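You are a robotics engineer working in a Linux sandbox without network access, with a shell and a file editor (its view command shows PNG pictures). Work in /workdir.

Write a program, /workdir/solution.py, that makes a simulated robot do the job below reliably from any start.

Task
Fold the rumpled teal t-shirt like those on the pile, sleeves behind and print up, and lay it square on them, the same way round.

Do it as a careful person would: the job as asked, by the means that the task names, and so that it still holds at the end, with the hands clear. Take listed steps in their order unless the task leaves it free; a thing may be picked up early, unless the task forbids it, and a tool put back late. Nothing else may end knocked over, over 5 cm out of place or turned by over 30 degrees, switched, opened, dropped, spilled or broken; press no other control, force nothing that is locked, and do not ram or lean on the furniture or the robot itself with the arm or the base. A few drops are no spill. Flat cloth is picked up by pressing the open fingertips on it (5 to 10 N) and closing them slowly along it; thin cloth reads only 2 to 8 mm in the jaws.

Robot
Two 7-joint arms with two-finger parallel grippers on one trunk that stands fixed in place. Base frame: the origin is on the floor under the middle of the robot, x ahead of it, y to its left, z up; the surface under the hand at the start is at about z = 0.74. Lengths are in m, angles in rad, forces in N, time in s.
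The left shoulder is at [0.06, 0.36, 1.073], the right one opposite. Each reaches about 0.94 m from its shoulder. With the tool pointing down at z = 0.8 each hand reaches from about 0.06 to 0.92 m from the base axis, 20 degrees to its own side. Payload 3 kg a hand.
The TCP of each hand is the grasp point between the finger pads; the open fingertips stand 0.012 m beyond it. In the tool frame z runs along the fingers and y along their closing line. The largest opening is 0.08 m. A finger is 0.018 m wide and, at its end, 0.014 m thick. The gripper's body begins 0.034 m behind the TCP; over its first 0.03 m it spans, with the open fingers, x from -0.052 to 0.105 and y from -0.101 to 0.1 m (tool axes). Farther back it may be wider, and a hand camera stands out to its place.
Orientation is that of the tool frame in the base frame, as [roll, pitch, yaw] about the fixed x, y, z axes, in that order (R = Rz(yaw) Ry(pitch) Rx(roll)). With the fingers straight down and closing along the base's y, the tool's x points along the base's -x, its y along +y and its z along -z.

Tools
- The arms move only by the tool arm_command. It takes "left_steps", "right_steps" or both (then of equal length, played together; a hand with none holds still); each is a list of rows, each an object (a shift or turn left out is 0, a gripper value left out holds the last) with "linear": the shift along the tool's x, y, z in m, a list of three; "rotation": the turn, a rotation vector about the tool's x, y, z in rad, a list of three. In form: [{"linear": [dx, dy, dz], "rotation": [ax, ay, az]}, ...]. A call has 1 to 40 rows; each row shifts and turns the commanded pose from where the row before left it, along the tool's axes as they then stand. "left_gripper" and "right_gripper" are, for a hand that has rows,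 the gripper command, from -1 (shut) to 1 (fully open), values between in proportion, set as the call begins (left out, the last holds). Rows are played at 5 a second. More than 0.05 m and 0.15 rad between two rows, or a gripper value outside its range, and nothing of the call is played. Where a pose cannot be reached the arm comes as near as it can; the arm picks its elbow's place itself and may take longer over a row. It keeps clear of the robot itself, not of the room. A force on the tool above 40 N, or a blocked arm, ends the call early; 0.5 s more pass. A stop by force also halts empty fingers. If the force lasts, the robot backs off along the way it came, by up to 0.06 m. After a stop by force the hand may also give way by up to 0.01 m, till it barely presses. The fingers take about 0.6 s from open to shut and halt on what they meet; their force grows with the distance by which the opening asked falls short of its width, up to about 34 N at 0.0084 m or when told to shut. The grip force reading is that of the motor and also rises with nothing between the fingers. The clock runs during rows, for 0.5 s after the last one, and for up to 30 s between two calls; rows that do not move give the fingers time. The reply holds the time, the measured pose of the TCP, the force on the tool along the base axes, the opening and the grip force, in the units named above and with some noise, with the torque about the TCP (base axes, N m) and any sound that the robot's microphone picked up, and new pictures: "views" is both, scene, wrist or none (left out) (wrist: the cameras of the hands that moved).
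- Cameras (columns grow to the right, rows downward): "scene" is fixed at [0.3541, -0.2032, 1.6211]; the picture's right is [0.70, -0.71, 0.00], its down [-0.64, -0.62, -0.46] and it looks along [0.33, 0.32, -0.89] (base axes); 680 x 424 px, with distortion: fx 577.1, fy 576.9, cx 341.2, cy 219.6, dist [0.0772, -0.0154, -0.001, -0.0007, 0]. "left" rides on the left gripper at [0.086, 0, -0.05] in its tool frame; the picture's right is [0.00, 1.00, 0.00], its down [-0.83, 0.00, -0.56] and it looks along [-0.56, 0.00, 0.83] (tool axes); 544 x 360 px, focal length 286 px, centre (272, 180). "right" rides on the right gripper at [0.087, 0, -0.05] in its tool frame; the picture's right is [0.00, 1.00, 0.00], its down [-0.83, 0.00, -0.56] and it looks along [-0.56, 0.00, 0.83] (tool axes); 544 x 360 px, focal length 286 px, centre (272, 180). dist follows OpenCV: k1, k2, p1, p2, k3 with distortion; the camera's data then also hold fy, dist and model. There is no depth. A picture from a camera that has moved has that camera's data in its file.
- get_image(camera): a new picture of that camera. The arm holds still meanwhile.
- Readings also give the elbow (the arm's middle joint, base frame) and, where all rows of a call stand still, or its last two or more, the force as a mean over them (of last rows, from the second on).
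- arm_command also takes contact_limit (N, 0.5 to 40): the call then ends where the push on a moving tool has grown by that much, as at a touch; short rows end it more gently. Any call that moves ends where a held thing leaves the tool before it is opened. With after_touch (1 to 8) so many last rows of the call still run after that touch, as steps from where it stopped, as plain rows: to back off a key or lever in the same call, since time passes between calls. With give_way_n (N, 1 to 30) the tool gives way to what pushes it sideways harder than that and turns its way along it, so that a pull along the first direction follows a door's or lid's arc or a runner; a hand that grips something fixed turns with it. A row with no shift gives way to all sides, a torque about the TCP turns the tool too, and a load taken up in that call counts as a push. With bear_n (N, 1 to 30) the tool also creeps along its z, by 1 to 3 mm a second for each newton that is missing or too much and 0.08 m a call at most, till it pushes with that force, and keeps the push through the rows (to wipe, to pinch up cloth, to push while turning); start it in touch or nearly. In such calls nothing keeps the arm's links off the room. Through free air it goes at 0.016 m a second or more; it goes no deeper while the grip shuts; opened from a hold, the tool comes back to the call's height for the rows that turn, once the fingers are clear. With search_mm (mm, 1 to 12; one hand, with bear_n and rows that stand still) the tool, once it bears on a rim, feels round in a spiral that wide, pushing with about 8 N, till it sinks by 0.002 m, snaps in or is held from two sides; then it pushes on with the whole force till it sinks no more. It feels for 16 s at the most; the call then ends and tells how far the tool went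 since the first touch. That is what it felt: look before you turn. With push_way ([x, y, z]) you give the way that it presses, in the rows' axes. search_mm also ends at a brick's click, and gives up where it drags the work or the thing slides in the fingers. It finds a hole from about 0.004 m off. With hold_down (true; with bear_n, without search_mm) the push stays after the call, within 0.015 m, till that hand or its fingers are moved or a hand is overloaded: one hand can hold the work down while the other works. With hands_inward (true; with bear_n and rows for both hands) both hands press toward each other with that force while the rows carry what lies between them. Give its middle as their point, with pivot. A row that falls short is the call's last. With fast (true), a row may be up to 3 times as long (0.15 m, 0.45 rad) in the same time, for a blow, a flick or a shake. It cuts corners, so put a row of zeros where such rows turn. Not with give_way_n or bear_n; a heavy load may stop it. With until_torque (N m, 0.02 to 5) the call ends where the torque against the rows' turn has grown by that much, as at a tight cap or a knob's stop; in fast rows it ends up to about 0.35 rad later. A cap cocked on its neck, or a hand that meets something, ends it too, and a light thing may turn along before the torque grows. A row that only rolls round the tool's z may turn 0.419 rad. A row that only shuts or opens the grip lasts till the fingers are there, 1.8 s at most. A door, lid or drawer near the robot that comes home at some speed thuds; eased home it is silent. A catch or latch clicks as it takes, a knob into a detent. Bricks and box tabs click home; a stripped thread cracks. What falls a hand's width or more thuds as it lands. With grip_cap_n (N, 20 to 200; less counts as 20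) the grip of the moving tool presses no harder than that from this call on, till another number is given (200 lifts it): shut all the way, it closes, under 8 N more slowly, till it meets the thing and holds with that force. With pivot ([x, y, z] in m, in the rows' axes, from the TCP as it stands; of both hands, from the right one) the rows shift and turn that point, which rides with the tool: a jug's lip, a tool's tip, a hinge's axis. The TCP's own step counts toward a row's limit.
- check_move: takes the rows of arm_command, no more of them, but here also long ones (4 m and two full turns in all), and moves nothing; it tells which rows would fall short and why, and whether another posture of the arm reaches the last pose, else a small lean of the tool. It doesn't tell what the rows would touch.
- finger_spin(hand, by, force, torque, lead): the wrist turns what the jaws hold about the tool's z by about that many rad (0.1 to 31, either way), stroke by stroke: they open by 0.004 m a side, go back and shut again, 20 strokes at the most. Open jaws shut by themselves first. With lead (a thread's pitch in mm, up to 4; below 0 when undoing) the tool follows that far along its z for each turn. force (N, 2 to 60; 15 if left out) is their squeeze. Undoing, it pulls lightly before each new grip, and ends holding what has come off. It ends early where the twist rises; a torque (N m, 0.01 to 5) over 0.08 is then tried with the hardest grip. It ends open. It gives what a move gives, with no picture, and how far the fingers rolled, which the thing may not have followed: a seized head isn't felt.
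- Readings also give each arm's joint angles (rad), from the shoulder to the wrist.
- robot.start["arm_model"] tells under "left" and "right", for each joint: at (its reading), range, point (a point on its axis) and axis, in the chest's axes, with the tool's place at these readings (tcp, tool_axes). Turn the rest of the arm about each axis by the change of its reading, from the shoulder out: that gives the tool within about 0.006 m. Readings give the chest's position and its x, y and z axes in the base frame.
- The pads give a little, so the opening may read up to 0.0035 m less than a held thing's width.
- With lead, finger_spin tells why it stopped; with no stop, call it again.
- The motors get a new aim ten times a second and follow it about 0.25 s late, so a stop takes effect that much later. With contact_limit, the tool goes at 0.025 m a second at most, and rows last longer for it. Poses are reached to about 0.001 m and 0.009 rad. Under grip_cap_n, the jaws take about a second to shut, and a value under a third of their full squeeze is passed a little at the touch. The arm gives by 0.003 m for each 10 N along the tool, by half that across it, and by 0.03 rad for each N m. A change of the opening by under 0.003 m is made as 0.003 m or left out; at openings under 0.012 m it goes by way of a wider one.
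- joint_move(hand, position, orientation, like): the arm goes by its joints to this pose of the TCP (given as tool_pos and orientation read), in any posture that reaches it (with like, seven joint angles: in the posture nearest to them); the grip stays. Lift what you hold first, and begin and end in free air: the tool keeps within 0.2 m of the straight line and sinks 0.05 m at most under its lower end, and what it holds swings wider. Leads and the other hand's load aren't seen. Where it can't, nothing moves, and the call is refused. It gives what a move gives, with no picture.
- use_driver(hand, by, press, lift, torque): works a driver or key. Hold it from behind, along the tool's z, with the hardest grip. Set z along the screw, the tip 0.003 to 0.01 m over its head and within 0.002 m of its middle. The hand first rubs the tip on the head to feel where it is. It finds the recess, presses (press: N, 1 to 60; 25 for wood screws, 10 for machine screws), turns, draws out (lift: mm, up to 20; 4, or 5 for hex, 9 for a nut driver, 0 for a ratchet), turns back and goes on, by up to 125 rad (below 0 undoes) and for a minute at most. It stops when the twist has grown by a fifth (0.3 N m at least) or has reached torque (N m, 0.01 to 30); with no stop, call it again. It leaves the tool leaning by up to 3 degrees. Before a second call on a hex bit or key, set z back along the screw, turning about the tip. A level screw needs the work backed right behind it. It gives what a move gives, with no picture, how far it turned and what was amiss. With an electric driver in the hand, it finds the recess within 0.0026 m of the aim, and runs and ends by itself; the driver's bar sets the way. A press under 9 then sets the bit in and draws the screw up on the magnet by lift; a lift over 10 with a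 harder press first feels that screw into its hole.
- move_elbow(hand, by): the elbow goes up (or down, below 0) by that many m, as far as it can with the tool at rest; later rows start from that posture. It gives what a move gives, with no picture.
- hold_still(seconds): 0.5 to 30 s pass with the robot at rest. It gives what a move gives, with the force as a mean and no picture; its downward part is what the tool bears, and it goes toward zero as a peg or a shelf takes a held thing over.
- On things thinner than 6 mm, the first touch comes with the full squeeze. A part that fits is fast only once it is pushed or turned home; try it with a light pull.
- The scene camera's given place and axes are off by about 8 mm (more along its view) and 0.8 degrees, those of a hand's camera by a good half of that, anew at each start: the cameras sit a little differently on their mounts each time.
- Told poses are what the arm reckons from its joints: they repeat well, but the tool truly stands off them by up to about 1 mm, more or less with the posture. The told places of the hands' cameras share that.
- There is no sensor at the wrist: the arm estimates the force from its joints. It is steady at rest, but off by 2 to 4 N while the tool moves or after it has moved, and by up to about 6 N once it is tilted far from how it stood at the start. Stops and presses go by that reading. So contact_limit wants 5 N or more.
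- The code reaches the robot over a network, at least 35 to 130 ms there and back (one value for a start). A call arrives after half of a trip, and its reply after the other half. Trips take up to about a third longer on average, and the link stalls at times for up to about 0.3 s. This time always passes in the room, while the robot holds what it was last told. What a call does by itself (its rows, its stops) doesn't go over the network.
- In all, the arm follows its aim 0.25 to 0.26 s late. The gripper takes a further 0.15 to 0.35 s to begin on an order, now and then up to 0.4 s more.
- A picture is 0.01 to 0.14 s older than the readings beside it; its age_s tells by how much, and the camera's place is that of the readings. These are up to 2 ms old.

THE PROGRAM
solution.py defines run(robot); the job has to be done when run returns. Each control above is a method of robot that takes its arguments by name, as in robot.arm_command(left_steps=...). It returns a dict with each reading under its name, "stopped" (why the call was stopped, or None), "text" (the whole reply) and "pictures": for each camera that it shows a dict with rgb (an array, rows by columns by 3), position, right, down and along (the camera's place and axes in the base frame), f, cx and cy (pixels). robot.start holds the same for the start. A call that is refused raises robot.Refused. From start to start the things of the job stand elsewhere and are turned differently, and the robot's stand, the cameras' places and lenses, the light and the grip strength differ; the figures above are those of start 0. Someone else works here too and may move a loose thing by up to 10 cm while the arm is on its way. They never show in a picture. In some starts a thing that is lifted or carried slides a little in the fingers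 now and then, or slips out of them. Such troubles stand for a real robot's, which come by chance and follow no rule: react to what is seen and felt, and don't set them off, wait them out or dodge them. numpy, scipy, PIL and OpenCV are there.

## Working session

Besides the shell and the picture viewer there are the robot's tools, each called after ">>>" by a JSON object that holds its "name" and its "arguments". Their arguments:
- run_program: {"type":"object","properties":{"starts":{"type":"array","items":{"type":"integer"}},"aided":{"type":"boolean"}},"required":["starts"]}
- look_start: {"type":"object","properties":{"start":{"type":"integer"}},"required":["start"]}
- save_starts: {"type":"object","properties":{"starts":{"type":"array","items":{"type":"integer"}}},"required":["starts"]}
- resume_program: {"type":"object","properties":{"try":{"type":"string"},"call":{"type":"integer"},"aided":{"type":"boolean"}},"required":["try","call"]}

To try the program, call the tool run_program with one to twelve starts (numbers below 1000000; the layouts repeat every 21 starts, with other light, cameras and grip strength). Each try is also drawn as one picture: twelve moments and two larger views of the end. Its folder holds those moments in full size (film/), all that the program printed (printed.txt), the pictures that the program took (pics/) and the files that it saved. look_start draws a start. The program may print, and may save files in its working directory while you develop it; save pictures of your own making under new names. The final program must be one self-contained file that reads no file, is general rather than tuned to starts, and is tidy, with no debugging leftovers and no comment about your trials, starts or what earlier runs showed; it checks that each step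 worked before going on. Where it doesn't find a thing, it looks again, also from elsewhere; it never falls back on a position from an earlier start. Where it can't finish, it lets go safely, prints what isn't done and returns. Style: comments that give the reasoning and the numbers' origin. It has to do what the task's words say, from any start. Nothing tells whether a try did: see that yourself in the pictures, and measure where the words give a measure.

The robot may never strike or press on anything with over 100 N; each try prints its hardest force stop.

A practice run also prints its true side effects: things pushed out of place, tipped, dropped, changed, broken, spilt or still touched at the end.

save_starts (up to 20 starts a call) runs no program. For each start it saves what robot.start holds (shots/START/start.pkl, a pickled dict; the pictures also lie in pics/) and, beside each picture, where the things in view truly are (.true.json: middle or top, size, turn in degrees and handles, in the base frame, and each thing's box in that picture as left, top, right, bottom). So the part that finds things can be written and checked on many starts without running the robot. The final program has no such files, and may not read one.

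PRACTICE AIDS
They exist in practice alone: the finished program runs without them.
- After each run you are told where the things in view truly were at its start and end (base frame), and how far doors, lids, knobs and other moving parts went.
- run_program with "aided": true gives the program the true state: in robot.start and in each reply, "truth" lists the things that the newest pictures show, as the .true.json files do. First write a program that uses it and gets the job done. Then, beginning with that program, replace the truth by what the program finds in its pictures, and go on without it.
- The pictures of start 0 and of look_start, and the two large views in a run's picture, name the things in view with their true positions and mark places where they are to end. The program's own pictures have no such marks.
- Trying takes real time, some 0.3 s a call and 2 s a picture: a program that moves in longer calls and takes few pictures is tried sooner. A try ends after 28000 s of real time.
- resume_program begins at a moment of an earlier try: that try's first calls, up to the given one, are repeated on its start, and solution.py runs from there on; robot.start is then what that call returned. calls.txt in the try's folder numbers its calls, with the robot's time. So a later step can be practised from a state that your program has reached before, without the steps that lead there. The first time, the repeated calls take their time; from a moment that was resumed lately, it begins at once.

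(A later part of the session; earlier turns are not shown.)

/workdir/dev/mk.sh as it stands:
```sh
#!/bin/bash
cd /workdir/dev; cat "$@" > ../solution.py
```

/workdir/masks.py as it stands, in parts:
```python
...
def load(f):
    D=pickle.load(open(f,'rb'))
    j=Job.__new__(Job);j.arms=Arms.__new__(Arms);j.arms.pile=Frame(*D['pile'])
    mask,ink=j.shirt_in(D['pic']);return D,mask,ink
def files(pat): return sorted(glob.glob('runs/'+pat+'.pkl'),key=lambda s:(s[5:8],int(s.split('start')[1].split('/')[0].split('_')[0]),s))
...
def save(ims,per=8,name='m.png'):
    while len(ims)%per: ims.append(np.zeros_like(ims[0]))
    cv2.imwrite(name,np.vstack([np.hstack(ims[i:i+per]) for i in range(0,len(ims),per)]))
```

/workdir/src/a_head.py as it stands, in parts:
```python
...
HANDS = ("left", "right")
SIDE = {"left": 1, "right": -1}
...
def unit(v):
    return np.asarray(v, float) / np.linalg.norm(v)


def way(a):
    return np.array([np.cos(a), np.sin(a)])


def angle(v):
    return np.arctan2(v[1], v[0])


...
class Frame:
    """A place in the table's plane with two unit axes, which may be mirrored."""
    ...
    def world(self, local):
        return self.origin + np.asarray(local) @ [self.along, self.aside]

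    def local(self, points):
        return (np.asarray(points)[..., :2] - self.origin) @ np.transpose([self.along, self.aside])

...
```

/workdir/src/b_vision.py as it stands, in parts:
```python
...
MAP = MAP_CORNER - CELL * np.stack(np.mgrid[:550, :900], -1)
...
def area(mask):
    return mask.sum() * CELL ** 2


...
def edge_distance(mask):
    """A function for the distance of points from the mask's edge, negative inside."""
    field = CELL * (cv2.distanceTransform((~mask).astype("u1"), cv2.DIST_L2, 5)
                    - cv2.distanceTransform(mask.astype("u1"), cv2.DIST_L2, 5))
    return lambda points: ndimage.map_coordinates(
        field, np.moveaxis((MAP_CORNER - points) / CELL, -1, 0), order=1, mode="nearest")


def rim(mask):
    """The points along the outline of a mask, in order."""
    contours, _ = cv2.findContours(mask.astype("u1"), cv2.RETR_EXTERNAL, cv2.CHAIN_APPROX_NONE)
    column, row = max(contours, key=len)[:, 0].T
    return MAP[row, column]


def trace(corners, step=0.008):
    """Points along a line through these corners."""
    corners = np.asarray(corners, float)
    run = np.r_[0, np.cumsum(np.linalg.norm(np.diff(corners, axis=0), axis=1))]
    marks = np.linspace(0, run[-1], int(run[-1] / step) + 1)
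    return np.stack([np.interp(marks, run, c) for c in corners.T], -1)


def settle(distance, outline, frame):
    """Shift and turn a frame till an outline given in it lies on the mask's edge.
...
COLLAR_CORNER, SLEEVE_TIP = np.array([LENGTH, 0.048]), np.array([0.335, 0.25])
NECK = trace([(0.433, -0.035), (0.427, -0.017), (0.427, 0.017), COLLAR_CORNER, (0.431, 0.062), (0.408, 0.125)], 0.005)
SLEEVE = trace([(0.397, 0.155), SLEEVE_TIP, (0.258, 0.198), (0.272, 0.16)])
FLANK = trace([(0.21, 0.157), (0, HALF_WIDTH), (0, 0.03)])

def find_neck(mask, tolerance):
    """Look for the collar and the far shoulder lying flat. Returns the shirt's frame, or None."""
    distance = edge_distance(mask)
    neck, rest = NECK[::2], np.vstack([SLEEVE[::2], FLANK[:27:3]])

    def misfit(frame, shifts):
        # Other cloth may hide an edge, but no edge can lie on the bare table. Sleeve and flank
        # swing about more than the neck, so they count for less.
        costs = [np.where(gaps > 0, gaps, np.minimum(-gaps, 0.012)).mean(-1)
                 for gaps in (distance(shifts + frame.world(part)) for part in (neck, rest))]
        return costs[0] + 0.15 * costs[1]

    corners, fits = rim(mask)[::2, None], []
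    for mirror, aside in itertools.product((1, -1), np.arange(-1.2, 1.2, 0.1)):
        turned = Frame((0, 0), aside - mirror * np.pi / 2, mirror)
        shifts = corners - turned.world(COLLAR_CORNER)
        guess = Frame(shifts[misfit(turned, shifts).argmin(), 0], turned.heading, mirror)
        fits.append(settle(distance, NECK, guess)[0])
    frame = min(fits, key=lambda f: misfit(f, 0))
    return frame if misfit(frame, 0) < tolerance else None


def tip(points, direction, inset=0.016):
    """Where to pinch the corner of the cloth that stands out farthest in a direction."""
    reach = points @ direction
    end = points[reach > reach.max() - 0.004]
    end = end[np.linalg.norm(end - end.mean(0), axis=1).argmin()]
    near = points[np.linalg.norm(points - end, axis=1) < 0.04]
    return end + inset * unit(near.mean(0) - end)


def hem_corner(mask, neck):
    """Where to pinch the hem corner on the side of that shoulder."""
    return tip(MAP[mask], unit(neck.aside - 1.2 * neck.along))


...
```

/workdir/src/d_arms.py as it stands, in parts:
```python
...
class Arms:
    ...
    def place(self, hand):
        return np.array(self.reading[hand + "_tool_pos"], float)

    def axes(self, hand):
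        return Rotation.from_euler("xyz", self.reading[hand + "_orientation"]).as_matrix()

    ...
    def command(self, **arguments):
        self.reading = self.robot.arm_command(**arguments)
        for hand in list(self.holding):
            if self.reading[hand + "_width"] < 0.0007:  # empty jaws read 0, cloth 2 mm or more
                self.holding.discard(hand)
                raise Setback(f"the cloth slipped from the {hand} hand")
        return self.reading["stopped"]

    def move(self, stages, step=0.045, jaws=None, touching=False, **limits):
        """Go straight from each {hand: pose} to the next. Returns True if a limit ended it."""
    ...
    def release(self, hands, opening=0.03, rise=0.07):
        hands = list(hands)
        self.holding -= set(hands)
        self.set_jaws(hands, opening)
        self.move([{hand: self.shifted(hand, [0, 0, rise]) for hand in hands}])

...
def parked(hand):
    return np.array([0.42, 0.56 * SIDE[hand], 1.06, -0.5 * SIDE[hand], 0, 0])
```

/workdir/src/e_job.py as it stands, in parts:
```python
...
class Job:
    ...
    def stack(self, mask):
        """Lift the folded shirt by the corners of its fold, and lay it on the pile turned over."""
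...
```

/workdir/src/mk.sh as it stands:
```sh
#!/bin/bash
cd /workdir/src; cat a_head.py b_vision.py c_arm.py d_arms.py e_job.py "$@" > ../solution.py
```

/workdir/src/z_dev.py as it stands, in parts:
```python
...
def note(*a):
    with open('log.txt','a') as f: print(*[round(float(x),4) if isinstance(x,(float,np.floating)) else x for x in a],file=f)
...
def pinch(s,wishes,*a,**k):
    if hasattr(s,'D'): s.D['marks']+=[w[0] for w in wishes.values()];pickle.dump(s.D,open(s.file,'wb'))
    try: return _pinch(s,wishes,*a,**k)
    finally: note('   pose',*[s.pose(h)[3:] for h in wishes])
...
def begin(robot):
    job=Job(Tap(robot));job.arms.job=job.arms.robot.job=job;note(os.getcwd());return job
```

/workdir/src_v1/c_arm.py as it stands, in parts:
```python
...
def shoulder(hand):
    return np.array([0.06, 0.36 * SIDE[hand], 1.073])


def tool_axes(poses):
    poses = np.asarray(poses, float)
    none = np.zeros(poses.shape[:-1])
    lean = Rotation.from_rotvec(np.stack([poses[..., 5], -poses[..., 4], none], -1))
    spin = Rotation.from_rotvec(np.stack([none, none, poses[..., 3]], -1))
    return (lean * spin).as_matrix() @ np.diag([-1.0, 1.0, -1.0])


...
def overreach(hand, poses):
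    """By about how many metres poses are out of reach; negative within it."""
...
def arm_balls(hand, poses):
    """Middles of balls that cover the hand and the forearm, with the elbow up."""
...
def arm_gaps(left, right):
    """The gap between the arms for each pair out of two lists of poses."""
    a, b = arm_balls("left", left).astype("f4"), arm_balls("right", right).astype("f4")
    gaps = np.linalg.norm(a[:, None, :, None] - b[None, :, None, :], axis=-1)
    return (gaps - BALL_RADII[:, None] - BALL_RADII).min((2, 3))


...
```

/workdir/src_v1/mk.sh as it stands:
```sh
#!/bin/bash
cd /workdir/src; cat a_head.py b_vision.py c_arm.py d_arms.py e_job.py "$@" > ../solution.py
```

```bash
cd /workdir/src; cat > x7.py <<'EOF'
def long_rows(arms,hand,poses):
    p,R=arms.place(hand),arms.axes(hand);rows=[]
    for q in poses:
        Q=tool_axes(q);rows.append({'linear':(R.T@(q[:3]-p)).tolist(),'rotation':Rotation.from_matrix(R.T@Q).as_rotvec().tolist()});p,R=q[:3],Q
    return rows
def run(robot):
    job=begin(robot);arms=job.arms;st=int(os.getcwd().split('start')[-1]);rng=np.random.default_rng(st)
    try:
        x0=[0.40,0.45,0.49,0.53][st%4];y0=[-0.09,0.13,0.33][st//4%3]
        arms.move([{'left':np.array([x0+0.14,y0+0.14,0.92,-np.pi,0,0]),'right':np.array([x0-0.01*(y0>0.3),min(y0-0.14,0.15),0.92,0,0.15,0])}])
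        out=[];t0=time.time()
        for i in range(300):
            d=rng.uniform(0.12,0.155);a=rng.uniform(-0.15,0.15);z=rng.choice([0.757,0.83]);r=np.array([x0+rng.uniform(-0.015,0.015),y0+rng.uniform(-0.03,0.03)]);l=r+d*way(a)
            hl,hr=a-np.pi+rng.choice([-0.2,0,0.2]),a+rng.choice([-0.2,0,0.2])
            if y0<0.3: ll,lr=rng.uniform(-0.4,0.5)*way(hl),rng.uniform(-0.1,0.55)*way(hr)
            else: ll,lr=rng.uniform(-0.4,0.4,2),rng.uniform(-0.1,0.6,2)
            P={'left':np.r_[l,z,hl,ll],'right':np.r_[r,z,hr,lr]}
            rep=robot.check_move(**{h+'_steps':long_rows(arms,h,[P[h]+[0,0.12*SIDE[h],0.12,0,0,0],P[h]]) for h in HANDS})
            out.append((P,{k:v for k,v in rep.items() if k!='pictures'}))
            if time.time()-t0>200: break
        pickle.dump(out,open('checks.pkl','wb'));note('checks',len(out),time.time()-t0)
        arms.move([{h:parked(h) for h in HANDS}])
        T=[t for t in robot.start['truth'] if t['name']=='teal t-shirt'][0]
        def again(name,v,**k):
            arms.command(left_steps=[{'linear':[0.0002*s,0,0]} for s in (1,-1)],left_gripper=v,**k);note('  try',name,arms.reading['left_width'],arms.reading['left_finger_force'])
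            return arms.reading['left_finger_force']>15
        for q in (T['neck'],T['own_corners'][3]):
            c=np.array(T['centre'][:2]);q=np.array(q[:2]);p=q+0.028*unit(c-q)
            try: arms.pinch({'left':(p,angle(q-c))},swing=0.8)
            except Miss: pass
            note('  first',arms.reading['left_width'],arms.reading['left_finger_force'])
            if arms.reading['left_finger_force']<15:
                again('same',-1) or again('near',-0.99) or again('same2',-1) or again('cap',-1,grip_cap_n=40) or again('cap200',-1,grip_cap_n=200) or again('7mm',-0.85) or again('shut',-1)
            arms.release(['left'])
    except Exception:
        note(traceback.format_exc())
EOF
./mk.sh z_dev.py x7.py
```

```text
(no output)
```

>>> {"name": "run_program", "arguments": {"starts": [0,1,2,3,4,5,6,7,8,9,10,11], "aided": true}}

```text
start 0: the program ran to its end; ended at 57 s after 319 calls; force stops 0; side effects: none; picture: runs/018_start0/film.png
truly, at the start (base frame, m): teal t-shirt middle [0.685, -0.023, 0.768], its own corners (two of the hem, then the upper outer ends) [[0.62, -0.014, 0.742], [0.66, -0.096, 0.742], [0.694, -0.119, 0.741], [0.63, 0.053, 0.741]], the middle of its top edge [0.786, -0.03, 0.742], 20% lying open; folded teal t-shirt middle [0.669, -0.326, 0.771], turned -98.0 degrees; folded teal t-shirt middle [0.679, -0.33, 0.75], turned -100.0 degrees
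truly, at the end (base frame, m): teal t-shirt middle [0.686, -0.022, 0.762], its own corners (two of the hem, then the upper outer ends) [[0.618, -0.014, 0.742], [0.654, -0.098, 0.745], [0.693, -0.12, 0.741], [0.627, 0.052, 0.741]], the middle of its top edge [0.791, -0.045, 0.741], 22% lying open; folded teal t-shirt middle [0.679, -0.33, 0.75], turned -100.0 degrees; folded teal t-shirt middle [0.669, -0.326, 0.771], turned -98.0 degrees

start 1: the program ran to its end; ended at 69 s after 251 calls; force stops 0; side effects: none; picture: runs/018_start1/film.png
truly, at the start (base frame, m): teal t-shirt middle [0.66, -0.145, 0.768], its own corners (two of the hem, then the upper outer ends) [[0.599, -0.121, 0.742], [0.619, -0.211, 0.742], [0.649, -0.239, 0.743], [0.624, -0.059, 0.741]], the middle of its top edge [0.757, -0.175, 0.742], 20% lying open; folded teal t-shirt middle [0.561, -0.347, 0.771], turned -80.0 degrees; folded teal t-shirt middle [0.572, -0.335, 0.75], turned -83.0 degrees
truly, at the end (base frame, m): teal t-shirt middle [0.662, -0.144, 0.761], its own corners (two of the hem, then the upper outer ends) [[0.599, -0.12, 0.742], [0.612, -0.214, 0.743], [0.648, -0.24, 0.742], [0.623, -0.059, 0.741]], the middle of its top edge [0.753, -0.199, 0.745], 21% lying open; folded teal t-shirt middle [0.572, -0.335, 0.75], turned -83.0 degrees; folded teal t-shirt middle [0.561, -0.347, 0.771], turned -80.0 degrees

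start 2: the program ran to its end; ended at 55 s after 258 calls; force stops 0; side effects: none; picture: runs/018_start2/film.png
truly, at the start (base frame, m): teal t-shirt middle [0.665, -0.011, 0.768], its own corners (two of the hem, then the upper outer ends) [[0.6, -0.014, 0.742], [0.655, -0.088, 0.742], [0.692, -0.104, 0.741], [0.597, 0.053, 0.741]], the middle of its top edge [0.767, 0.001, 0.742], 20% lying open; folded teal t-shirt middle [0.662, -0.359, 0.771], turned -98.0 degrees; folded teal t-shirt middle [0.672, -0.363, 0.75], turned -101.0 degrees
truly, at the end (base frame, m): teal t-shirt middle [0.667, -0.01, 0.763], its own corners (two of the hem, then the upper outer ends) [[0.6, -0.015, 0.742], [0.649, -0.09, 0.745], [0.691, -0.105, 0.741], [0.598, 0.053, 0.741]], the middle of its top edge [0.773, -0.013, 0.741], 22% lying open; folded teal t-shirt middle [0.672, -0.363, 0.75], turned -101.0 degrees; folded teal t-shirt middle [0.662, -0.359, 0.771], turned -98.0 degrees

start 3: the program ran to its end; ended at 59 s after 228 calls; force stops 0; side effects: none; picture: runs/018_start3/film.png
truly, at the start (base frame, m): teal t-shirt middle [0.582, 0.087, 0.768], its own corners (two of the hem, then the upper outer ends) [[0.517, 0.097, 0.742], [0.556, 0.014, 0.742], [0.59, -0.009, 0.741], [0.528, 0.163, 0.741]], the middle of its top edge [0.683, 0.079, 0.742], 20% lying open; folded teal t-shirt middle [0.531, -0.257, 0.771], turned -95.0 degrees; folded teal t-shirt middle [0.541, -0.259, 0.75], turned -98.0 degrees
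truly, at the end (base frame, m): teal t-shirt middle [0.584, 0.09, 0.762], its own corners (two of the hem, then the upper outer ends) [[0.518, 0.098, 0.742], [0.551, 0.013, 0.747], [0.59, -0.009, 0.741], [0.53, 0.164, 0.741]], the middle of its top edge [0.687, 0.061, 0.741], 22% lying open; folded teal t-shirt middle [0.541, -0.259, 0.75], turned -98.0 degrees; folded teal t-shirt middle [0.531, -0.257, 0.771], turned -95.0 degrees

start 4: the program ran to its end; ended at 72 s after 293 calls; force stops 0; side effects: none; picture: runs/018_start4/film.png
truly, at the start (base frame, m): teal t-shirt middle [0.453, 0.389, 0.768], its own corners (two of the hem, then the upper outer ends) [[0.391, 0.409, 0.742], [0.416, 0.321, 0.742], [0.446, 0.292, 0.741], [0.412, 0.472, 0.741]], the middle of its top edge [0.552, 0.364, 0.742], 20% lying open; folded teal t-shirt middle [0.561, 0.026, 0.771], turned -76.0 degrees; folded teal t-shirt middle [0.572, 0.038, 0.75], turned -79.0 degrees
truly, at the end (base frame, m): teal t-shirt middle [0.456, 0.391, 0.762], its own corners (two of the hem, then the upper outer ends) [[0.392, 0.41, 0.742], [0.407, 0.322, 0.746], [0.444, 0.29, 0.741], [0.415, 0.474, 0.741]], the middle of its top edge [0.552, 0.345, 0.741], 22% lying open; wooden tray middle [0.535, -0.765, 0.751], turned -90.0 degrees; folded teal t-shirt middle [0.572, 0.038, 0.75], turned -79.0 degrees; folded teal t-shirt middle [0.561, 0.026, 0.771], turned -76.0 degrees

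start 5: the program ran to its end; ended at 59 s after 278 calls; force stops 0; side effects: none; picture: runs/018_start5/film.png
truly, at the start (base frame, m): teal t-shirt middle [0.633, 0.028, 0.768], its own corners (two of the hem, then the upper outer ends) [[0.582, 0.07, 0.742], [0.573, -0.021, 0.742], [0.59, -0.059, 0.741], [0.626, 0.121, 0.741]], the middle of its top edge [0.716, -0.031, 0.742], 20% lying open; folded teal t-shirt middle [0.678, -0.285, 0.771], turned -98.0 degrees; folded teal t-shirt middle [0.688, -0.289, 0.75], turned -100.0 degrees
truly, at the end (base frame, m): teal t-shirt middle [0.635, 0.029, 0.762], its own corners (two of the hem, then the upper outer ends) [[0.582, 0.07, 0.742], [0.568, -0.02, 0.747], [0.59, -0.059, 0.741], [0.626, 0.12, 0.741]], the middle of its top edge [0.707, -0.049, 0.742], 21% lying open; folded teal t-shirt middle [0.688, -0.289, 0.75], turned -100.0 degrees; folded teal t-shirt middle [0.678, -0.285, 0.771], turned -98.0 degrees

start 6: the program ran to its end; ended at 76 s after 266 calls; force stops 0; side effects: none; picture: runs/018_start6/film.png
truly, at the start (base frame, m): teal t-shirt middle [0.517, 0.002, 0.768], its own corners (two of the hem, then the upper outer ends) [[0.458, 0.031, 0.742], [0.47, -0.06, 0.742], [0.495, -0.092, 0.741], [0.489, 0.091, 0.741]], the middle of its top edge [0.611, -0.037, 0.742], 21% lying open; folded teal t-shirt middle [0.516, -0.425, 0.771], turned -108.0 degrees; folded teal t-shirt middle [0.525, -0.424, 0.75], turned -110.0 degrees
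truly, at the end (base frame, m): teal t-shirt middle [0.517, 0.004, 0.762], its own corners (two of the hem, then the upper outer ends) [[0.455, 0.03, 0.742], [0.462, -0.061, 0.747], [0.496, -0.092, 0.741], [0.483, 0.089, 0.741]], the middle of its top edge [0.607, -0.058, 0.746], 22% lying open; folded teal t-shirt middle [0.516, -0.425, 0.771], turned -108.0 degrees; folded teal t-shirt middle [0.525, -0.424, 0.75], turned -110.0 degrees

start 7: the program ran to its end; ended at 62 s after 253 calls; force stops 0; side effects: none; picture: runs/018_start7/film.png
truly, at the start (base frame, m): teal t-shirt middle [0.584, -0.029, 0.768], its own corners (two of the hem, then the upper outer ends) [[0.534, 0.013, 0.742], [0.524, -0.078, 0.742], [0.54, -0.115, 0.741], [0.578, 0.064, 0.741]], the middle of its top edge [0.666, -0.089, 0.742], 21% lying open; folded teal t-shirt middle [0.634, -0.34, 0.771], turned -120.0 degrees; folded teal t-shirt middle [0.643, -0.337, 0.75], turned -122.0 degrees
truly, at the end (base frame, m): teal t-shirt middle [0.587, -0.029, 0.762], its own corners (two of the hem, then the upper outer ends) [[0.536, 0.014, 0.742], [0.518, -0.075, 0.746], [0.537, -0.115, 0.741], [0.583, 0.064, 0.741]], the middle of its top edge [0.657, -0.11, 0.741], 22% lying open; folded teal t-shirt middle [0.634, -0.34, 0.771], turned -120.0 degrees; folded teal t-shirt middle [0.643, -0.337, 0.75], turned -122.0 degrees

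start 8: the program ran to its end; ended at 73 s after 319 calls; force stops 0; side effects: none; picture: runs/018_start8/film.png
truly, at the start (base frame, m): teal t-shirt middle [0.571, 0.121, 0.768], its own corners (two of the hem, then the upper outer ends) [[0.506, 0.114, 0.742], [0.565, 0.044, 0.742], [0.604, 0.03, 0.741], [0.5, 0.181, 0.741]], the middle of its top edge [0.672, 0.139, 0.742], 20% lying open; folded teal t-shirt middle [0.589, -0.179, 0.771], turned -70.0 degrees; folded teal t-shirt middle [0.598, -0.17, 0.75], turned -73.0 degrees
truly, at the end (base frame, m): teal t-shirt middle [0.572, 0.123, 0.762], its own corners (two of the hem, then the upper outer ends) [[0.505, 0.113, 0.742], [0.559, 0.04, 0.746], [0.603, 0.029, 0.741], [0.499, 0.18, 0.741]], the middle of its top edge [0.679, 0.126, 0.742], 22% lying open; folded teal t-shirt middle [0.598, -0.17, 0.75], turned -73.0 degrees; folded teal t-shirt middle [0.589, -0.179, 0.771], turned -70.0 degrees

start 9: the program ran to its end; ended at 79 s after 297 calls; force stops 0; side effects: none; picture: runs/018_start9/film.png
truly, at the start (base frame, m): teal t-shirt middle [0.644, -0.048, 0.768], its own corners (two of the hem, then the upper outer ends) [[0.588, -0.014, 0.742], [0.594, -0.106, 0.742], [0.617, -0.14, 0.741], [0.622, 0.043, 0.741]], the middle of its top edge [0.736, -0.093, 0.742], 21% lying open; folded teal t-shirt middle [0.677, -0.333, 0.771], turned -85.0 degrees; folded teal t-shirt middle [0.689, -0.326, 0.75], turned -88.0 degrees
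truly, at the end (base frame, m): teal t-shirt middle [0.648, -0.046, 0.762], its own corners (two of the hem, then the upper outer ends) [[0.589, -0.014, 0.742], [0.586, -0.103, 0.745], [0.617, -0.141, 0.741], [0.624, 0.042, 0.741]], the middle of its top edge [0.734, -0.111, 0.742], 22% lying open; folded teal t-shirt middle [0.689, -0.326, 0.75], turned -88.0 degrees; folded teal t-shirt middle [0.677, -0.333, 0.771], turned -85.0 degrees

start 10: the program ran to its end; ended at 81 s after 269 calls; force stops 0; side effects: none; picture: runs/018_start10/film.png
truly, at the start (base frame, m): teal t-shirt middle [0.576, -0.038, 0.768], its own corners (two of the hem, then the upper outer ends) [[0.511, -0.044, 0.742], [0.57, -0.115, 0.742], [0.608, -0.129, 0.741], [0.505, 0.023, 0.741]], the middle of its top edge [0.677, -0.02, 0.742], 21% lying open; folded teal t-shirt middle [0.618, -0.418, 0.771], turned -90.0 degrees; folded teal t-shirt middle [0.628, -0.415, 0.75], turned -92.0 degrees
truly, at the end (base frame, m): teal t-shirt middle [0.577, -0.035, 0.762], its own corners (two of the hem, then the upper outer ends) [[0.511, -0.044, 0.742], [0.564, -0.118, 0.746], [0.608, -0.13, 0.741], [0.505, 0.022, 0.741]], the middle of its top edge [0.683, -0.032, 0.742], 22% lying open; folded teal t-shirt middle [0.618, -0.418, 0.771], turned -90.0 degrees; folded teal t-shirt middle [0.628, -0.415, 0.75], turned -92.0 degrees

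start 11: the program ran to its end; ended at 73 s after 280 calls; force stops 0; side effects: none; picture: runs/018_start11/film.png
truly, at the start (base frame, m): teal t-shirt middle [0.622, -0.077, 0.768], its own corners (two of the hem, then the upper outer ends) [[0.557, -0.065, 0.742], [0.594, -0.149, 0.742], [0.627, -0.173, 0.741], [0.57, 0.001, 0.741]], the middle of its top edge [0.723, -0.088, 0.742], 20% lying open; folded teal t-shirt middle [0.624, -0.315, 0.771], turned -115.0 degrees; folded teal t-shirt middle [0.633, -0.31, 0.75], turned -117.0 degrees
truly, at the end (base frame, m): teal t-shirt middle [0.624, -0.075, 0.762], its own corners (two of the hem, then the upper outer ends) [[0.558, -0.065, 0.742], [0.59, -0.15, 0.746], [0.627, -0.174, 0.741], [0.57, 0.001, 0.741]], the middle of its top edge [0.727, -0.104, 0.742], 22% lying open; folded teal t-shirt middle [0.624, -0.315, 0.771], turned -115.0 degrees; folded teal t-shirt middle [0.633, -0.31, 0.75], turned -117.0 degrees
```

```bash
cd /workdir; for s in 0 1 2 3 4 5 6 7 8 9 10 11; do echo $s $(grep "try\|first\|checks\|Error\|Setback" runs/018_start$s/log.txt | tr '\n' '|'); done; python - <<'EOF'
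import pickle,collections,re
o=pickle.load(open('runs/018_start0/checks.pkl','rb'))
print(o[0][1].keys())
c=collections.Counter()
for P,r in o: c[re.sub(r'-?[\d.]+','#',r['text'])[:330]]+=1
for k,v in c.most_common(6): print(v,k)
EOF
```

```text
0 checks 300 178.6551| first 0.0093 24.0| first 0.0029 6.8| try same 0.0029 7.4| try near 0.0029 6.7| try same2 0.0029 7.6| try cap 0.0029 7.5| try cap200 0.0029 7.1| try 7mm 0.0058 0.1| try shut 0.0022 33.6|
1 checks 239 200.0351| first 0.0081 21.3| first 0.004 23.1|
2 checks 246 200.526| first 0.0088 22.5| first 0.0027 22.9|
3 checks 216 200.6412| first 0.007 19.8| first 0.002 44.0|
4 checks 274 200.5484| first 0.0076 25.6| first 0.0052 7.2| try same 0.0052 7.6| try near 0.0052 6.7| try same2 0.0052 7.8| try cap 0.0052 7.0| try cap200 0.0052 7.0| try 7mm 0.0049 0.1| try shut 0.0027 32.2|
5 checks 259 200.1505| first 0.0071 21.4| first 0.0042 5.4| try same 0.0042 5.7| try near 0.0042 5.9| try same2 0.0042 6.2| try cap 0.0042 5.7| try cap200 0.0042 5.5| try 7mm 0.0063 0.1| try shut 0.0023 26.5|
6 checks 247 200.6482| first 0.008 32.0| first 0.0046 6.8| try same 0.0046 6.4| try near 0.0046 6.4| try same2 0.0046 6.2| try cap 0.0046 6.0| try cap200 0.0046 6.5| try 7mm 0.0053 0.0| try shut 0.0023 31.8|
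7 checks 234 200.5245| first 0.007 19.9| first 0.0025 8.4| try same 0.0025 9.5| try near 0.0025 8.6| try same2 0.0025 8.7| try cap 0.0025 8.7| try cap200 0.0025 8.8| try 7mm 0.005 0.1| try shut 0.0022 39.7|
8 checks 300 185.5903| first 0.0092 28.0| first 0.0053 7.4| try same 0.0053 7.2| try near 0.0053 6.7| try same2 0.0053 7.1| try cap 0.0053 7.3| try cap200 0.0053 7.3| try 7mm 0.0065 0.1| try shut 0.0024 26.2|
9 checks 278 200.2094| first 0.0087 21.5| first 0.0049 7.0| try same 0.0049 6.6| try near 0.0049 6.4| try same2 0.0049 6.8| try cap 0.0049 6.7| try cap200 0.0049 6.0| try 7mm 0.0055 0.3| try shut 0.0032 34.3|
10 checks 250 200.2128| first 0.009 24.1| first 0.0053 7.1| try same 0.0053 6.1| try near 0.0053 6.7| try same2 0.0053 6.8| try cap 0.0053 6.8| try cap200 0.0053 6.9| try 7mm 0.0046 0.1| try shut 0.0026 29.2|
11 checks 261 200.8856| first 0.0085 32.0| first 0.0024 8.6| try same 0.0024 7.9| try near 0.0024 8.5| try same2 0.0024 8.9| try cap 0.0024 7.9| try cap200 0.0024 8.0| try 7mm 0.0054 0.0| try shut 0.0017 38.4|
dict_keys(['stopped', 'text', 'every row is in reach', 'truth'])
257 every row is in reach
38 left hand would fall short: row # (row #: the arm would meet the other arm; short by # m and # rad; another posture of the arm reaches the last pose)
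right hand would fall short: row # (row #: the arm would meet the other arm; short by # m and # rad; another posture of the arm reaches the last pose)
3 left hand would fall short: row # (row #: the arm would meet the other arm; short by # m and # rad; another posture of the arm reaches the last pose)
1 right hand would fall short: row # (row #: the arm would meet the other arm; short by # m and # rad; another posture of the arm reaches the last pose)
1 left hand would fall short: row # (row #: the arm would meet the other arm; short by # m and # rad; no clear posture reaches the last pose from here; it does with the tool turned by [#, #, #] rad about the base axes)
```

```bash
cd /workdir; cat > chk.py <<'EOF'
from masks import *
import collections,re
X=[];c=collections.Counter()
for s in range(12):
    for P,r in pickle.load(open('runs/018_start%d/checks.pkl'%s,'rb')):
        t=r['text'];ok=t.startswith('every');meet='other arm' in t
        c[(ok,r.get('every row is in reach'),*sorted(set(re.findall(r'row \d: ([^;]*);',t))))]+=1
        m=[float(x) for x in re.findall(r'short by ([\d.]+) m',t)]
        X.append((s,ok,meet,max(m+[0]),arm_gaps(P['left'][None],P['right'][None])[0,0],overreach('left',P['left']),overreach('right',P['right']),*P['left'],*P['right']))
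X=np.array(X,float);np.save('/tmp/X.npy',X)
for k,v in c.most_common(): print(v,k)
for grp in (range(4),range(4,8),range(8,12)):
  for s in grp:
    m=(X[:,0]==s)&(X[:,5:7].max(1)<0)
    print(s,' '.join('%.0f:%d/%d'%(1000*lo,((X[:,2]>0)&k).sum(),k.sum()) for lo in np.arange(-0.02,0.08,0.01) for k in [m&(X[:,4]>=lo)&(X[:,4]<lo+0.01)]))
m=X[:,2]==0;o=X[:,5:7].max(1)
print('reach',' '.join('%.0f:%d/%d'%(1000*lo,((X[:,1]==0)&k).sum(),k.sum()) for lo in np.arange(-0.04,0.06,0.01) for k in [m&(o>=lo)&(o<lo+0.01)]))
EOF
python chk.py
```

```text
1956 (True, '')
1035 (False, None, 'the arm would meet the other arm')
80 (False, None, 'the arm is stretched')
33 (False, None, 'the arm is stretched', 'the arm would meet the other arm')
0 -20:2/15 -10:1/11 0:0/19 10:0/11 20:0/16 30:0/14 40:0/10 50:0/10 60:0/6 70:0/5
1 -20:10/20 -10:4/17 0:0/20 10:0/11 20:0/13 30:0/7 40:0/11 50:0/8 60:0/7 70:0/2
2 -20:9/14 -10:10/17 0:3/15 10:0/15 20:0/10 30:0/11 40:0/8 50:0/4 60:0/3 70:0/4
3 -20:9/10 -10:8/12 0:1/6 10:0/8 20:0/12 30:0/9 40:0/4 50:0/3 60:0/0 70:0/0
4 -20:3/19 -10:0/24 0:0/19 10:0/11 20:0/25 30:0/12 40:0/10 50:0/13 60:0/12 70:0/9
5 -20:0/21 -10:0/14 0:0/19 10:0/18 20:0/12 30:0/11 40:0/11 50:0/6 60:0/11 70:0/4
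6 -20:0/12 -10:0/21 0:0/16 10:0/13 20:0/7 30:0/10 40:0/16 50:0/1 60:0/5 70:0/5
7 -20:1/19 -10:1/15 0:0/16 10:0/6 20:0/10 30:0/10 40:0/3 50:0/4 60:0/2 70:0/2
8 -20:4/25 -10:3/20 0:3/17 10:0/12 20:0/17 30:0/12 40:0/14 50:0/7 60:0/12 70:0/10
9 -20:5/16 -10:5/20 0:0/12 10:0/22 20:0/13 30:0/13 40:0/8 50:0/9 60:0/9 70:0/6
10 -20:3/7 -10:1/13 0:1/9 10:0/14 20:0/14 30:0/10 40:0/4 50:0/2 60:0/6 70:0/5
11 -20:5/13 -10:2/9 0:1/17 10:0/5 20:0/13 30:0/7 40:0/4 50:0/7 60:0/10 70:0/4
reach -40:0/255 -30:0/294 -20:0/222 -10:0/239 0:0/185 10:0/113 20:19/80 30:17/45 40:19/31 50:9/9
```

```bash
cd /workdir; python - <<'EOF'
from masks import *
for L,R in (([0.611,-0.074,0.839,-3.096,-0.2,0],[0.48,-0.135,0.84,0.032,0.291,0]),([0.611,-0.103,0.757,-3.096,-0.2,0],[0.48,-0.105,0.757,0.032,0.291,0]),([0.546,-0.063,0.829,-3.069,-0.1,0],[0.402,-0.068,0.825,0.068,0.296,0.02]),([0.436,-0.3,0.859,-1.4,-0.3,-0.3],[0.447,-0.44,0.867,1.73,0,0.2])):
    print(arm_gaps(np.array([L]),np.array([R])),overreach('left',L),overreach('right',R))
    print(arm_balls('left',np.array([L]))[0,8:].round(2).tolist(),arm_balls('right',np.array([R]))[0,8:].round(2).tolist())
EOF
tail -n +1 runs/017_start2/calls.txt | sed -n '205,215p' | cut -c1-200; cat runs/017_start2/printed.txt | head; ls runs/017_start2/film
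```

```text
[[0.07657868]] -0.05249145900647345 -0.008301424274016289
[[0.66, -0.07, 1.08], [0.58, -0.02, 1.06], [0.54, 0.01, 1.08], [0.5, 0.04, 1.11], [0.44, 0.08, 1.14], [0.37, 0.14, 1.18]] [[0.41, -0.14, 1.08], [0.35, -0.18, 1.02], [0.33, -0.2, 1.07], [0.3, -0.21, 1.12], [0.27, -0.23, 1.19], [0.23, -0.26, 1.28]]
[[0.0419257]] -0.027878944355436475 -0.013701574058419503
[[0.66, -0.1, 1.0], [0.58, -0.05, 0.97], [0.54, -0.02, 1.0], [0.5, 0.01, 1.03], [0.45, 0.06, 1.06], [0.38, 0.11, 1.11]] [[0.41, -0.1, 1.0], [0.36, -0.16, 0.94], [0.34, -0.17, 0.99], [0.32, -0.18, 1.05], [0.3, -0.2, 1.12], [0.28, -0.21, 1.21]]
[[0.04906332]] -0.09972018847788658 -0.004997327281070052
[[0.57, -0.06, 1.08], [0.5, -0.01, 1.04], [0.46, 0.02, 1.08], [0.43, 0.05, 1.11], [0.38, 0.09, 1.16], [0.32, 0.15, 1.22]] [[0.33, -0.07, 1.06], [0.29, -0.14, 1.0], [0.27, -0.15, 1.06], [0.25, -0.17, 1.11], [0.23, -0.2, 1.18], [0.2, -0.22, 1.27]]
[[0.09500404]] -0.04548430306018991 -0.045791035768250804
[[0.51, -0.23, 1.09], [0.44, -0.17, 1.04], [0.41, -0.13, 1.07], [0.38, -0.08, 1.09], [0.34, -0.03, 1.13], [0.29, 0.05, 1.17]] [[0.45, -0.49, 1.11], [0.36, -0.46, 1.08], [0.33, -0.45, 1.12], [0.3, -0.43, 1.17], [0.25, -0.42, 1.23], [0.19, -0.4, 1.31]]
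205 528.1 s arm_command
206 533.9 s arm_command
207 537.8 s arm_command
208 540.2 s arm_command
209 542.2 s arm_command
00_0s.png
01_28s.png
02_57s.png
03_78s.png
04_113s.png
05_145s.png
06_185s.png
07_236s.png
08_296s.png
09_351s.png
10_443s.png
11_542s.png
```

```bash
cd /workdir; cp -r src src_v2; python - <<'EOF'
s=open('src/b_vision.py').read()
a=s.index('def find_neck');b=s.index('def tip(')
s=s[:a]+'''def find_outline(mask, corner, parts, headings):
    """Where parts of the flat shirt's outline, given with weights, best fit the mask's edge.

    The first part, which passes through that corner, sets the frame. Returns frame and misfit."""
    distance, corners = edge_distance(mask), rim(mask)[::2, None]

    def misfit(frame, shifts=0):
        # Other cloth may hide an edge, but no edge can lie on the bare table.
        gaps = [distance(shifts + frame.world(part[::2])) for part, _ in parts]
        return sum(weight * np.where(g > 0, g, np.minimum(-g, 0.012)).mean(-1) for g, (_, weight) in zip(gaps, parts))

    fits = []
    for heading, mirror in headings:
        turned = Frame((0, 0), heading, mirror)
        shifts = corners - turned.world(corner)
        guess = Frame(shifts[misfit(turned, shifts).argmin(), 0], heading, mirror)
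        fits.append(settle(distance, parts[0][0], guess)[0])
    frame = min(fits, key=misfit)
    return frame, misfit(frame)


def find_neck(mask):
    """Look for the collar and the far shoulder. Sleeve and flank swing about, so they count for less."""
    return find_outline(mask, COLLAR_CORNER, [(NECK, 1), (np.vstack([SLEEVE, FLANK[:27]]), 0.15)],
                        [(turn - mirror * np.pi / 2, mirror) for mirror in (1, -1) for turn in np.arange(-1.2, 1.2, 0.1)])


CUFF = trace([(0.384, 0.175), SLEEVE_TIP, (0.268, 0.205)], 0.005)


def find_sleeve(mask):
    """Look for a sleeve that points away from the robot."""
    return find_outline(mask, SLEEVE_TIP, [(CUFF, 1), (SLEEVE[-7:], 0.3)],
                        [(turn - mirror * (np.pi / 2 + 0.55), mirror) for mirror in (1, -1) for turn in np.arange(-0.6, 0.61, 0.1)])


'''+s[b:]
open('src/b_vision.py','w').write(s)
EOF
cat > ev.py <<'EOF'
from masks import *
import time
F=files('017_*/*_shaken_l')+files('017_*/*_turned_l')+files('012_*/*_spread_l')+files('011_*/*_spread_l')
out=[]
for f in F:
    try: D,mask,ink=load(f)
    except Exception as e: continue
    if area(mask)<0.045 or not D['truth']: continue
    t=[t for t in D['truth'] if t['name']=='teal t-shirt']
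    if not t: continue
    P=np.array(t[0]['own_corners']+[t[0]['neck']])[:,:2]
    out.append((f,np.packbits(mask),area(ink),P))
pickle.dump(out,open('/tmp/laid.pkl','wb'));print(len(out))
EOF
python ev.py; cat > ev2.py <<'EOF'
from masks import *
from multiprocessing import Pool
def one(o):
    f,m,ink,P=o;mask=np.unpackbits(m)[:550*900].reshape(550,900)>0
    return find_neck(mask),find_sleeve(mask)
O=pickle.load(open('/tmp/laid.pkl','rb'))
with Pool(2) as p: R=p.map(one,O)
pickle.dump([[(fr.origin,fr.heading,fr.mirror,e) for fr,e in r] for r in R],open('/tmp/fits.pkl','wb'))
EOF
time python ev2.py
```

```text
189
real	1m25.412s
user	2m40.976s
sys	0m0.185s
```

```bash
cd /workdir; cat > ev3.py <<'EOF'
from masks import *
O=pickle.load(open('/tmp/laid.pkl','rb'));R=pickle.load(open('/tmp/fits.pkl','rb'));rows=[]
for (f,m,ink,P),r in zip(O,R):
    mask=np.unpackbits(m)[:550*900].reshape(550,900)>0;dist=edge_distance(mask)
    (n,en),(s,es)=[(Frame(*x[:3]),x[3]) for x in r]
    nk=np.linalg.norm(n.world((0.427,0))-P[4])
    st=s.world(SLEEVE_TIP);i=np.linalg.norm(P[2:4]-st,axis=1).argmin();sl=np.linalg.norm(P[2+i]-st)
    hem=hem_corner(mask,s);he=np.linalg.norm(P[1-i]-hem)
    j=np.linalg.norm(P[2:4]-n.world(SLEEVE_TIP),axis=1).argmin();hn=hem_corner(mask,n)
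    rows.append(dict(f=f[5:].replace('_start','/').split('_')[0],en=en,nk=nk,nm=n.mirror,nh=n.local(hn),nhe=np.linalg.norm(P[1-j]-hn),es=es,sl=sl,sm=s.mirror,sh=s.local(hem),he=he,dent=dist(trace([st,hem])).max(),area=area(mask)))
pickle.dump(rows,open('/tmp/rows.pkl','wb'))
import matplotlib;matplotlib.use('Agg');import matplotlib.pyplot as plt
fig,ax=plt.subplots(1,4,figsize=(19,5))
g=lambda k:np.array([r[k] for r in rows])
good=g('nk')<0.03;ax[0].scatter(g('en')*1000,g('es')*1000,c=np.where(good,np.where(g('nhe')<0.05,'g','y'),np.where((g('sl')<0.03)&(g('he')<0.06),'b','r')),s=14);ax[0].set_xlabel('neck misfit');ax[0].set_ylabel('sleeve misfit');ax[0].grid()
m=g('en')<0.008;ax[1].scatter(*g('nh')[m].T,c=np.where(good&(g('nhe')<0.05),'g',np.where(good,'y','r'))[m],s=14);ax[1].set_title('hem in neck frame');ax[1].grid()
m=~good&(g('es')<0.006);gs=(g('sl')<0.03)&(g('he')<0.06);ax[2].scatter(*g('sh')[m].T,c=np.where(gs,'b','r')[m],s=14);ax[2].set_title('hem in sleeve frame');ax[2].grid()
m=~good;ax[3].scatter(g('es')[m]*1000,g('dent')[m],c=np.where(gs,'b','r')[m],s=14);ax[3].set_title('dent');ax[3].grid()
plt.tight_layout();plt.savefig('m.png')
EOF
python ev3.py
```

```text
Traceback (most recent call last):
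  File "/workdir/ev3.py", line 12, in <module>
    import matplotlib;matplotlib.use('Agg');import matplotlib.pyplot as plt
    ^^^^^^^^^^^^^^^^^
ModuleNotFoundError: No module named 'matplotlib'
```

View /workdir/m.png

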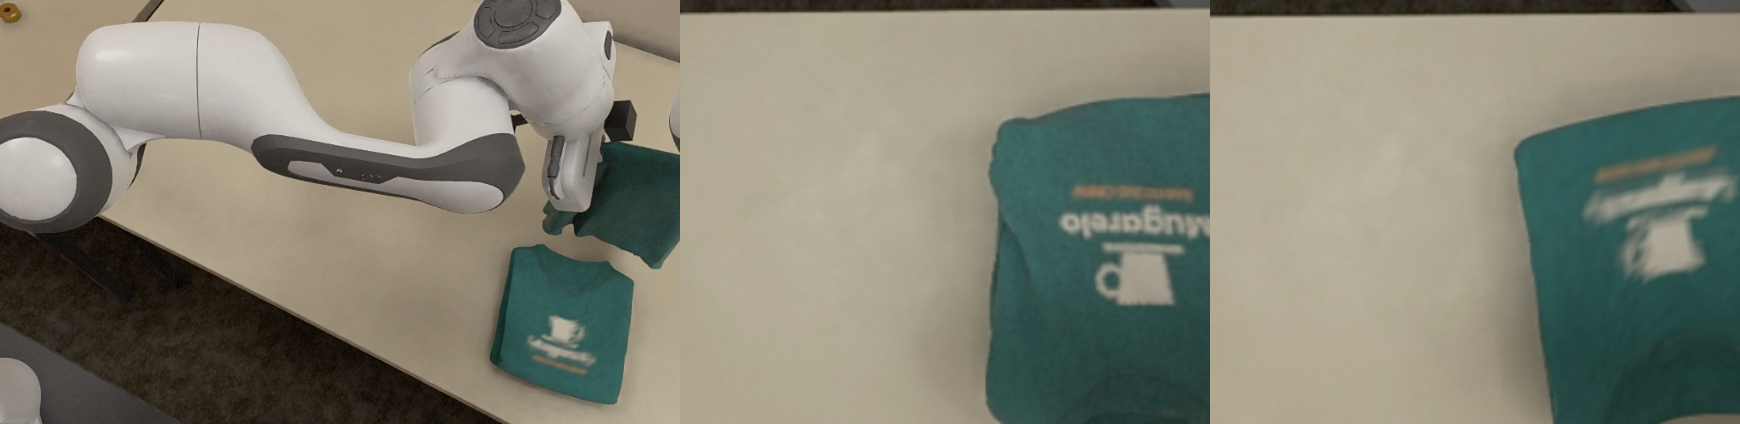

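```bash
cd /workdir; cat > plt.py <<'EOF'
import cv2,numpy as np
C={'g':(0,160,0),'y':(0,200,230),'b':(255,60,0),'r':(0,0,255)}
def sc(x,y,c,title,n=440):
    im=np.full((n,n,3),255,'u1');x=np.asarray(x,float);y=np.asarray(y,float)
    px=lambda a,b:(int(45+(a-x.min())/np.ptp(x)*(n-60)),int(n-25-(b-y.min())/np.ptp(y)*(n-50)))
    for t in np.linspace(0,1,7):
        a,b=x.min()+t*np.ptp(x),y.min()+t*np.ptp(y);u,v=px(a,b)
        cv2.line(im,(u,20),(u,n-25),(225,)*3);cv2.line(im,(45,v),(n,v),(225,)*3);cv2.putText(im,'%.3g'%a,(u-14,n-8),0,0.38,(0,0,0));cv2.putText(im,'%.3g'%b,(2,v+4),0,0.38,(0,0,0))
    for a,b,k in zip(x,y,c): cv2.circle(im,px(a,b),3,C[k],-1)
    cv2.putText(im,title,(60,14),0,0.45,(0,0,0));return im
EOF
cat > ev4.py <<'EOF'
from plt import *
import pickle
rows=pickle.load(open('/tmp/rows.pkl','rb'));g=lambda k:np.array([r[k] for r in rows])
good=g('nk')<0.03;gs=(g('sl')<0.03)&(g('he')<0.06)
a=sc(g('en')*1000,g('es')*1000,np.where(good,np.where(g('nhe')<0.05,'g','y'),np.where(gs,'b','r')),'x neck misfit, y sleeve misfit')
m=g('en')<0.008;b=sc(*g('nh')[m].T,np.where(good&(g('nhe')<0.05),'g',np.where(good,'y','r'))[m],'hem in neck frame')
m=~good&(g('es')<0.006);c=sc(*g('sh')[m].T,np.where(gs,'b','r')[m],'hem in sleeve frame')
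m=~good;d=sc(g('es')[m]*1000,g('dent')[m],np.where(gs,'b','r')[m],'sleeve misfit, dent')
cv2.imwrite('m.png',np.hstack([a,b,c,d]))
EOF
python ev4.py
```

```text
(no output)
```

View /workdir/m.png

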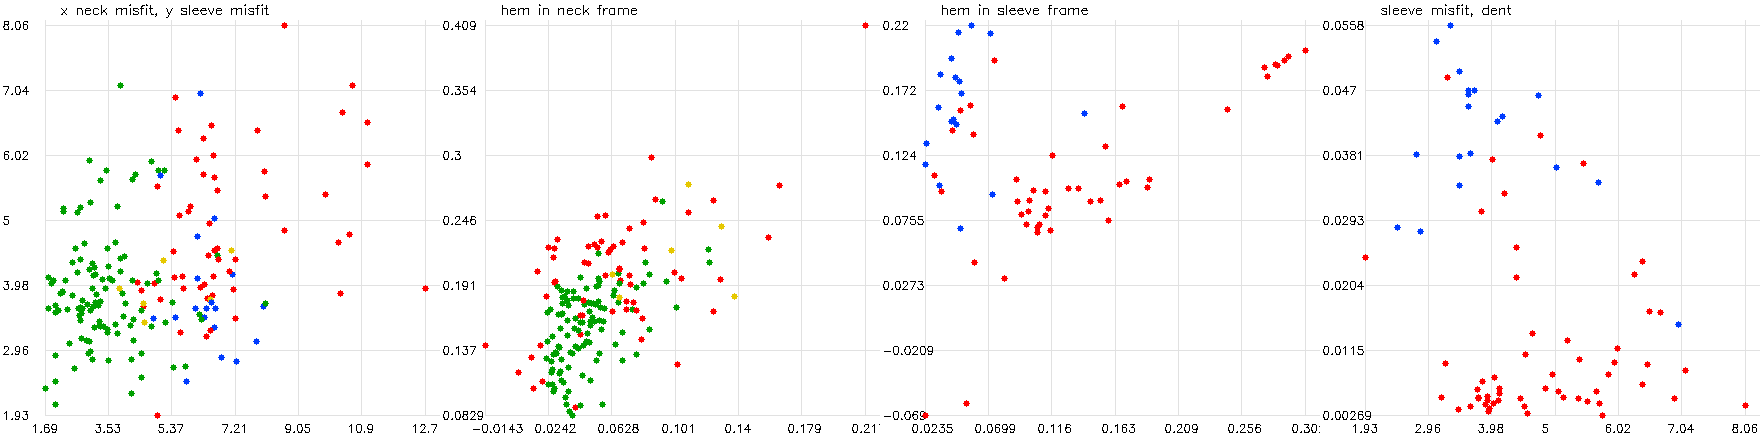

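```bash
cd /workdir; python - <<'EOF'
s=open('src/b_vision.py').read()
a=s.index('def find_outline');b=s.index('def tip(')
s=s[:a]+'''def find_outline(mask, parts, corner, places, headings):
    """Where parts of the flat shirt's outline, given with weights, best fit the mask's edge.

    The search puts one corner of the first part on each of the places. Returns frame and misfit."""
    distance = edge_distance(mask)

    def misfit(frame, shifts=0):
        # Other cloth may hide an edge, but no edge can lie on the bare table.
        gaps = [distance(shifts + frame.world(part[::2])) for part, _ in parts]
        return sum(weight * np.where(g > 0, g, np.minimum(-g, 0.012)).mean(-1) for g, (_, weight) in zip(gaps, parts))

    fits = []
    for heading, mirror in headings:
        turned = Frame((0, 0), heading, mirror)
        shifts = places[:, None] - turned.world(corner)
        guess = Frame(shifts[misfit(turned, shifts).argmin(), 0], heading, mirror)
        fits.append(settle(distance, parts[0][0], guess)[0])
    frame = min(fits, key=misfit)
    return frame, misfit(frame)


def find_neck(mask):
    """Look for the collar and the far shoulder. Sleeve and flank swing about, so they count for less."""
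    headings = [(turn - mirror * np.pi / 2, mirror) for mirror in (1, -1) for turn in np.arange(-1.2, 1.2, 0.1)]
    return find_outline(mask, [(NECK, 1), (np.vstack([SLEEVE, FLANK[:27]]), 0.15)],
                        COLLAR_CORNER, rim(mask)[::2], headings)


CUFF = trace([(0.384, 0.175), SLEEVE_TIP, (0.277, 0.211)], 0.004)


def find_sleeve(mask):
    """The frame of a sleeve that points away from the robot at the shirt's left end, or None."""
    places = rim(mask)[::2]
    sleeve, misfit = find_outline(mask, [(CUFF, 1)], SLEEVE_TIP, places[places[:, 1] > places[:, 1].max() - 0.08],
                                  [(heading, -1) for heading in np.arange(1.5, 2.8, 0.1)])
    corner = hem_corner(mask, sleeve)
    # Any square corner fits a cuff, but only a sleeve has the armpit's dent between it and the hem.
    dent = edge_distance(mask)(trace([sleeve.world(SLEEVE_TIP), corner])).max()
    return sleeve, misfit, corner, dent


'''+s[b:]
open('src/b_vision.py','w').write(s)
EOF
cat > ev5.py <<'EOF'
from masks import *
O=pickle.load(open('/tmp/laid.pkl','rb'));R=pickle.load(open('/tmp/fits.pkl','rb'));ims=[]
for (f,m,ink,P),r in zip(O,R):
  if r[0][3]<0.0044 or 'turned' in f: continue
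  mask0=np.unpackbits(m)[:550*900].reshape(550,900)>0
  for flip in (0,1):
    mask=mask0[:,::-1].copy() if flip else mask0;Q=P.copy()
    if flip: Q[:,1]=MAP[0,0,1]+MAP[0,-1,1]-Q[:,1]
    s,e,hem,dent=find_sleeve(mask);st=s.world(SLEEVE_TIP);i=np.linalg.norm(Q[2:4]-st,axis=1).argmin();sl=np.linalg.norm(Q[2+i]-st);he=np.linalg.norm(Q[1-i]-hem)
    if dent<0.015 and not (sl<0.03 and he<0.06): continue
    c=MAP[mask];c=(c.min(0)+c.max(0))/2;px=lambda q:(int(75+(c[1]-q[1])/0.004),int(60+(c[0]-q[0])/0.004))
    X,Y=np.meshgrid(c[0]-0.004*np.arange(-60,60),c[1]-0.004*np.arange(-75,75),indexing='ij')
    im=np.where(edge_distance(mask)(np.stack([X,Y],-1))[...,None]<0,(110,110,40),(220,220,220)).astype('u1')
    for q in s.world(CUFF): cv2.circle(im,px(q),1,(0,255,255),-1)
    cv2.circle(im,px(hem),2,(0,255,255),-1)
    for q,k in zip(Q,[(0,0,255),(0,128,255),(255,0,255),(255,0,0),(255,255,255)]): cv2.circle(im,px(q),2,k,-1)
    h=s.local(hem)
    cv2.putText(im,'e%.1f d%d h%d,%d'%(e*1e3,dent*1e3,*(h*1e3)),(2,10),0,0.36,(0,120,0) if sl<0.03 and he<0.06 else (0,0,255));cv2.putText(im,f[5:].replace('_start','/').split('_')[0]+' n%.1f'%(r[0][3]*1e3),(2,116),0,0.33,(0,0,0));ims.append((e,im))
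save([i for _,i in sorted(ims,key=lambda x:x[0])],12)
EOF
python ev5.py
```

```text
(no output)
```

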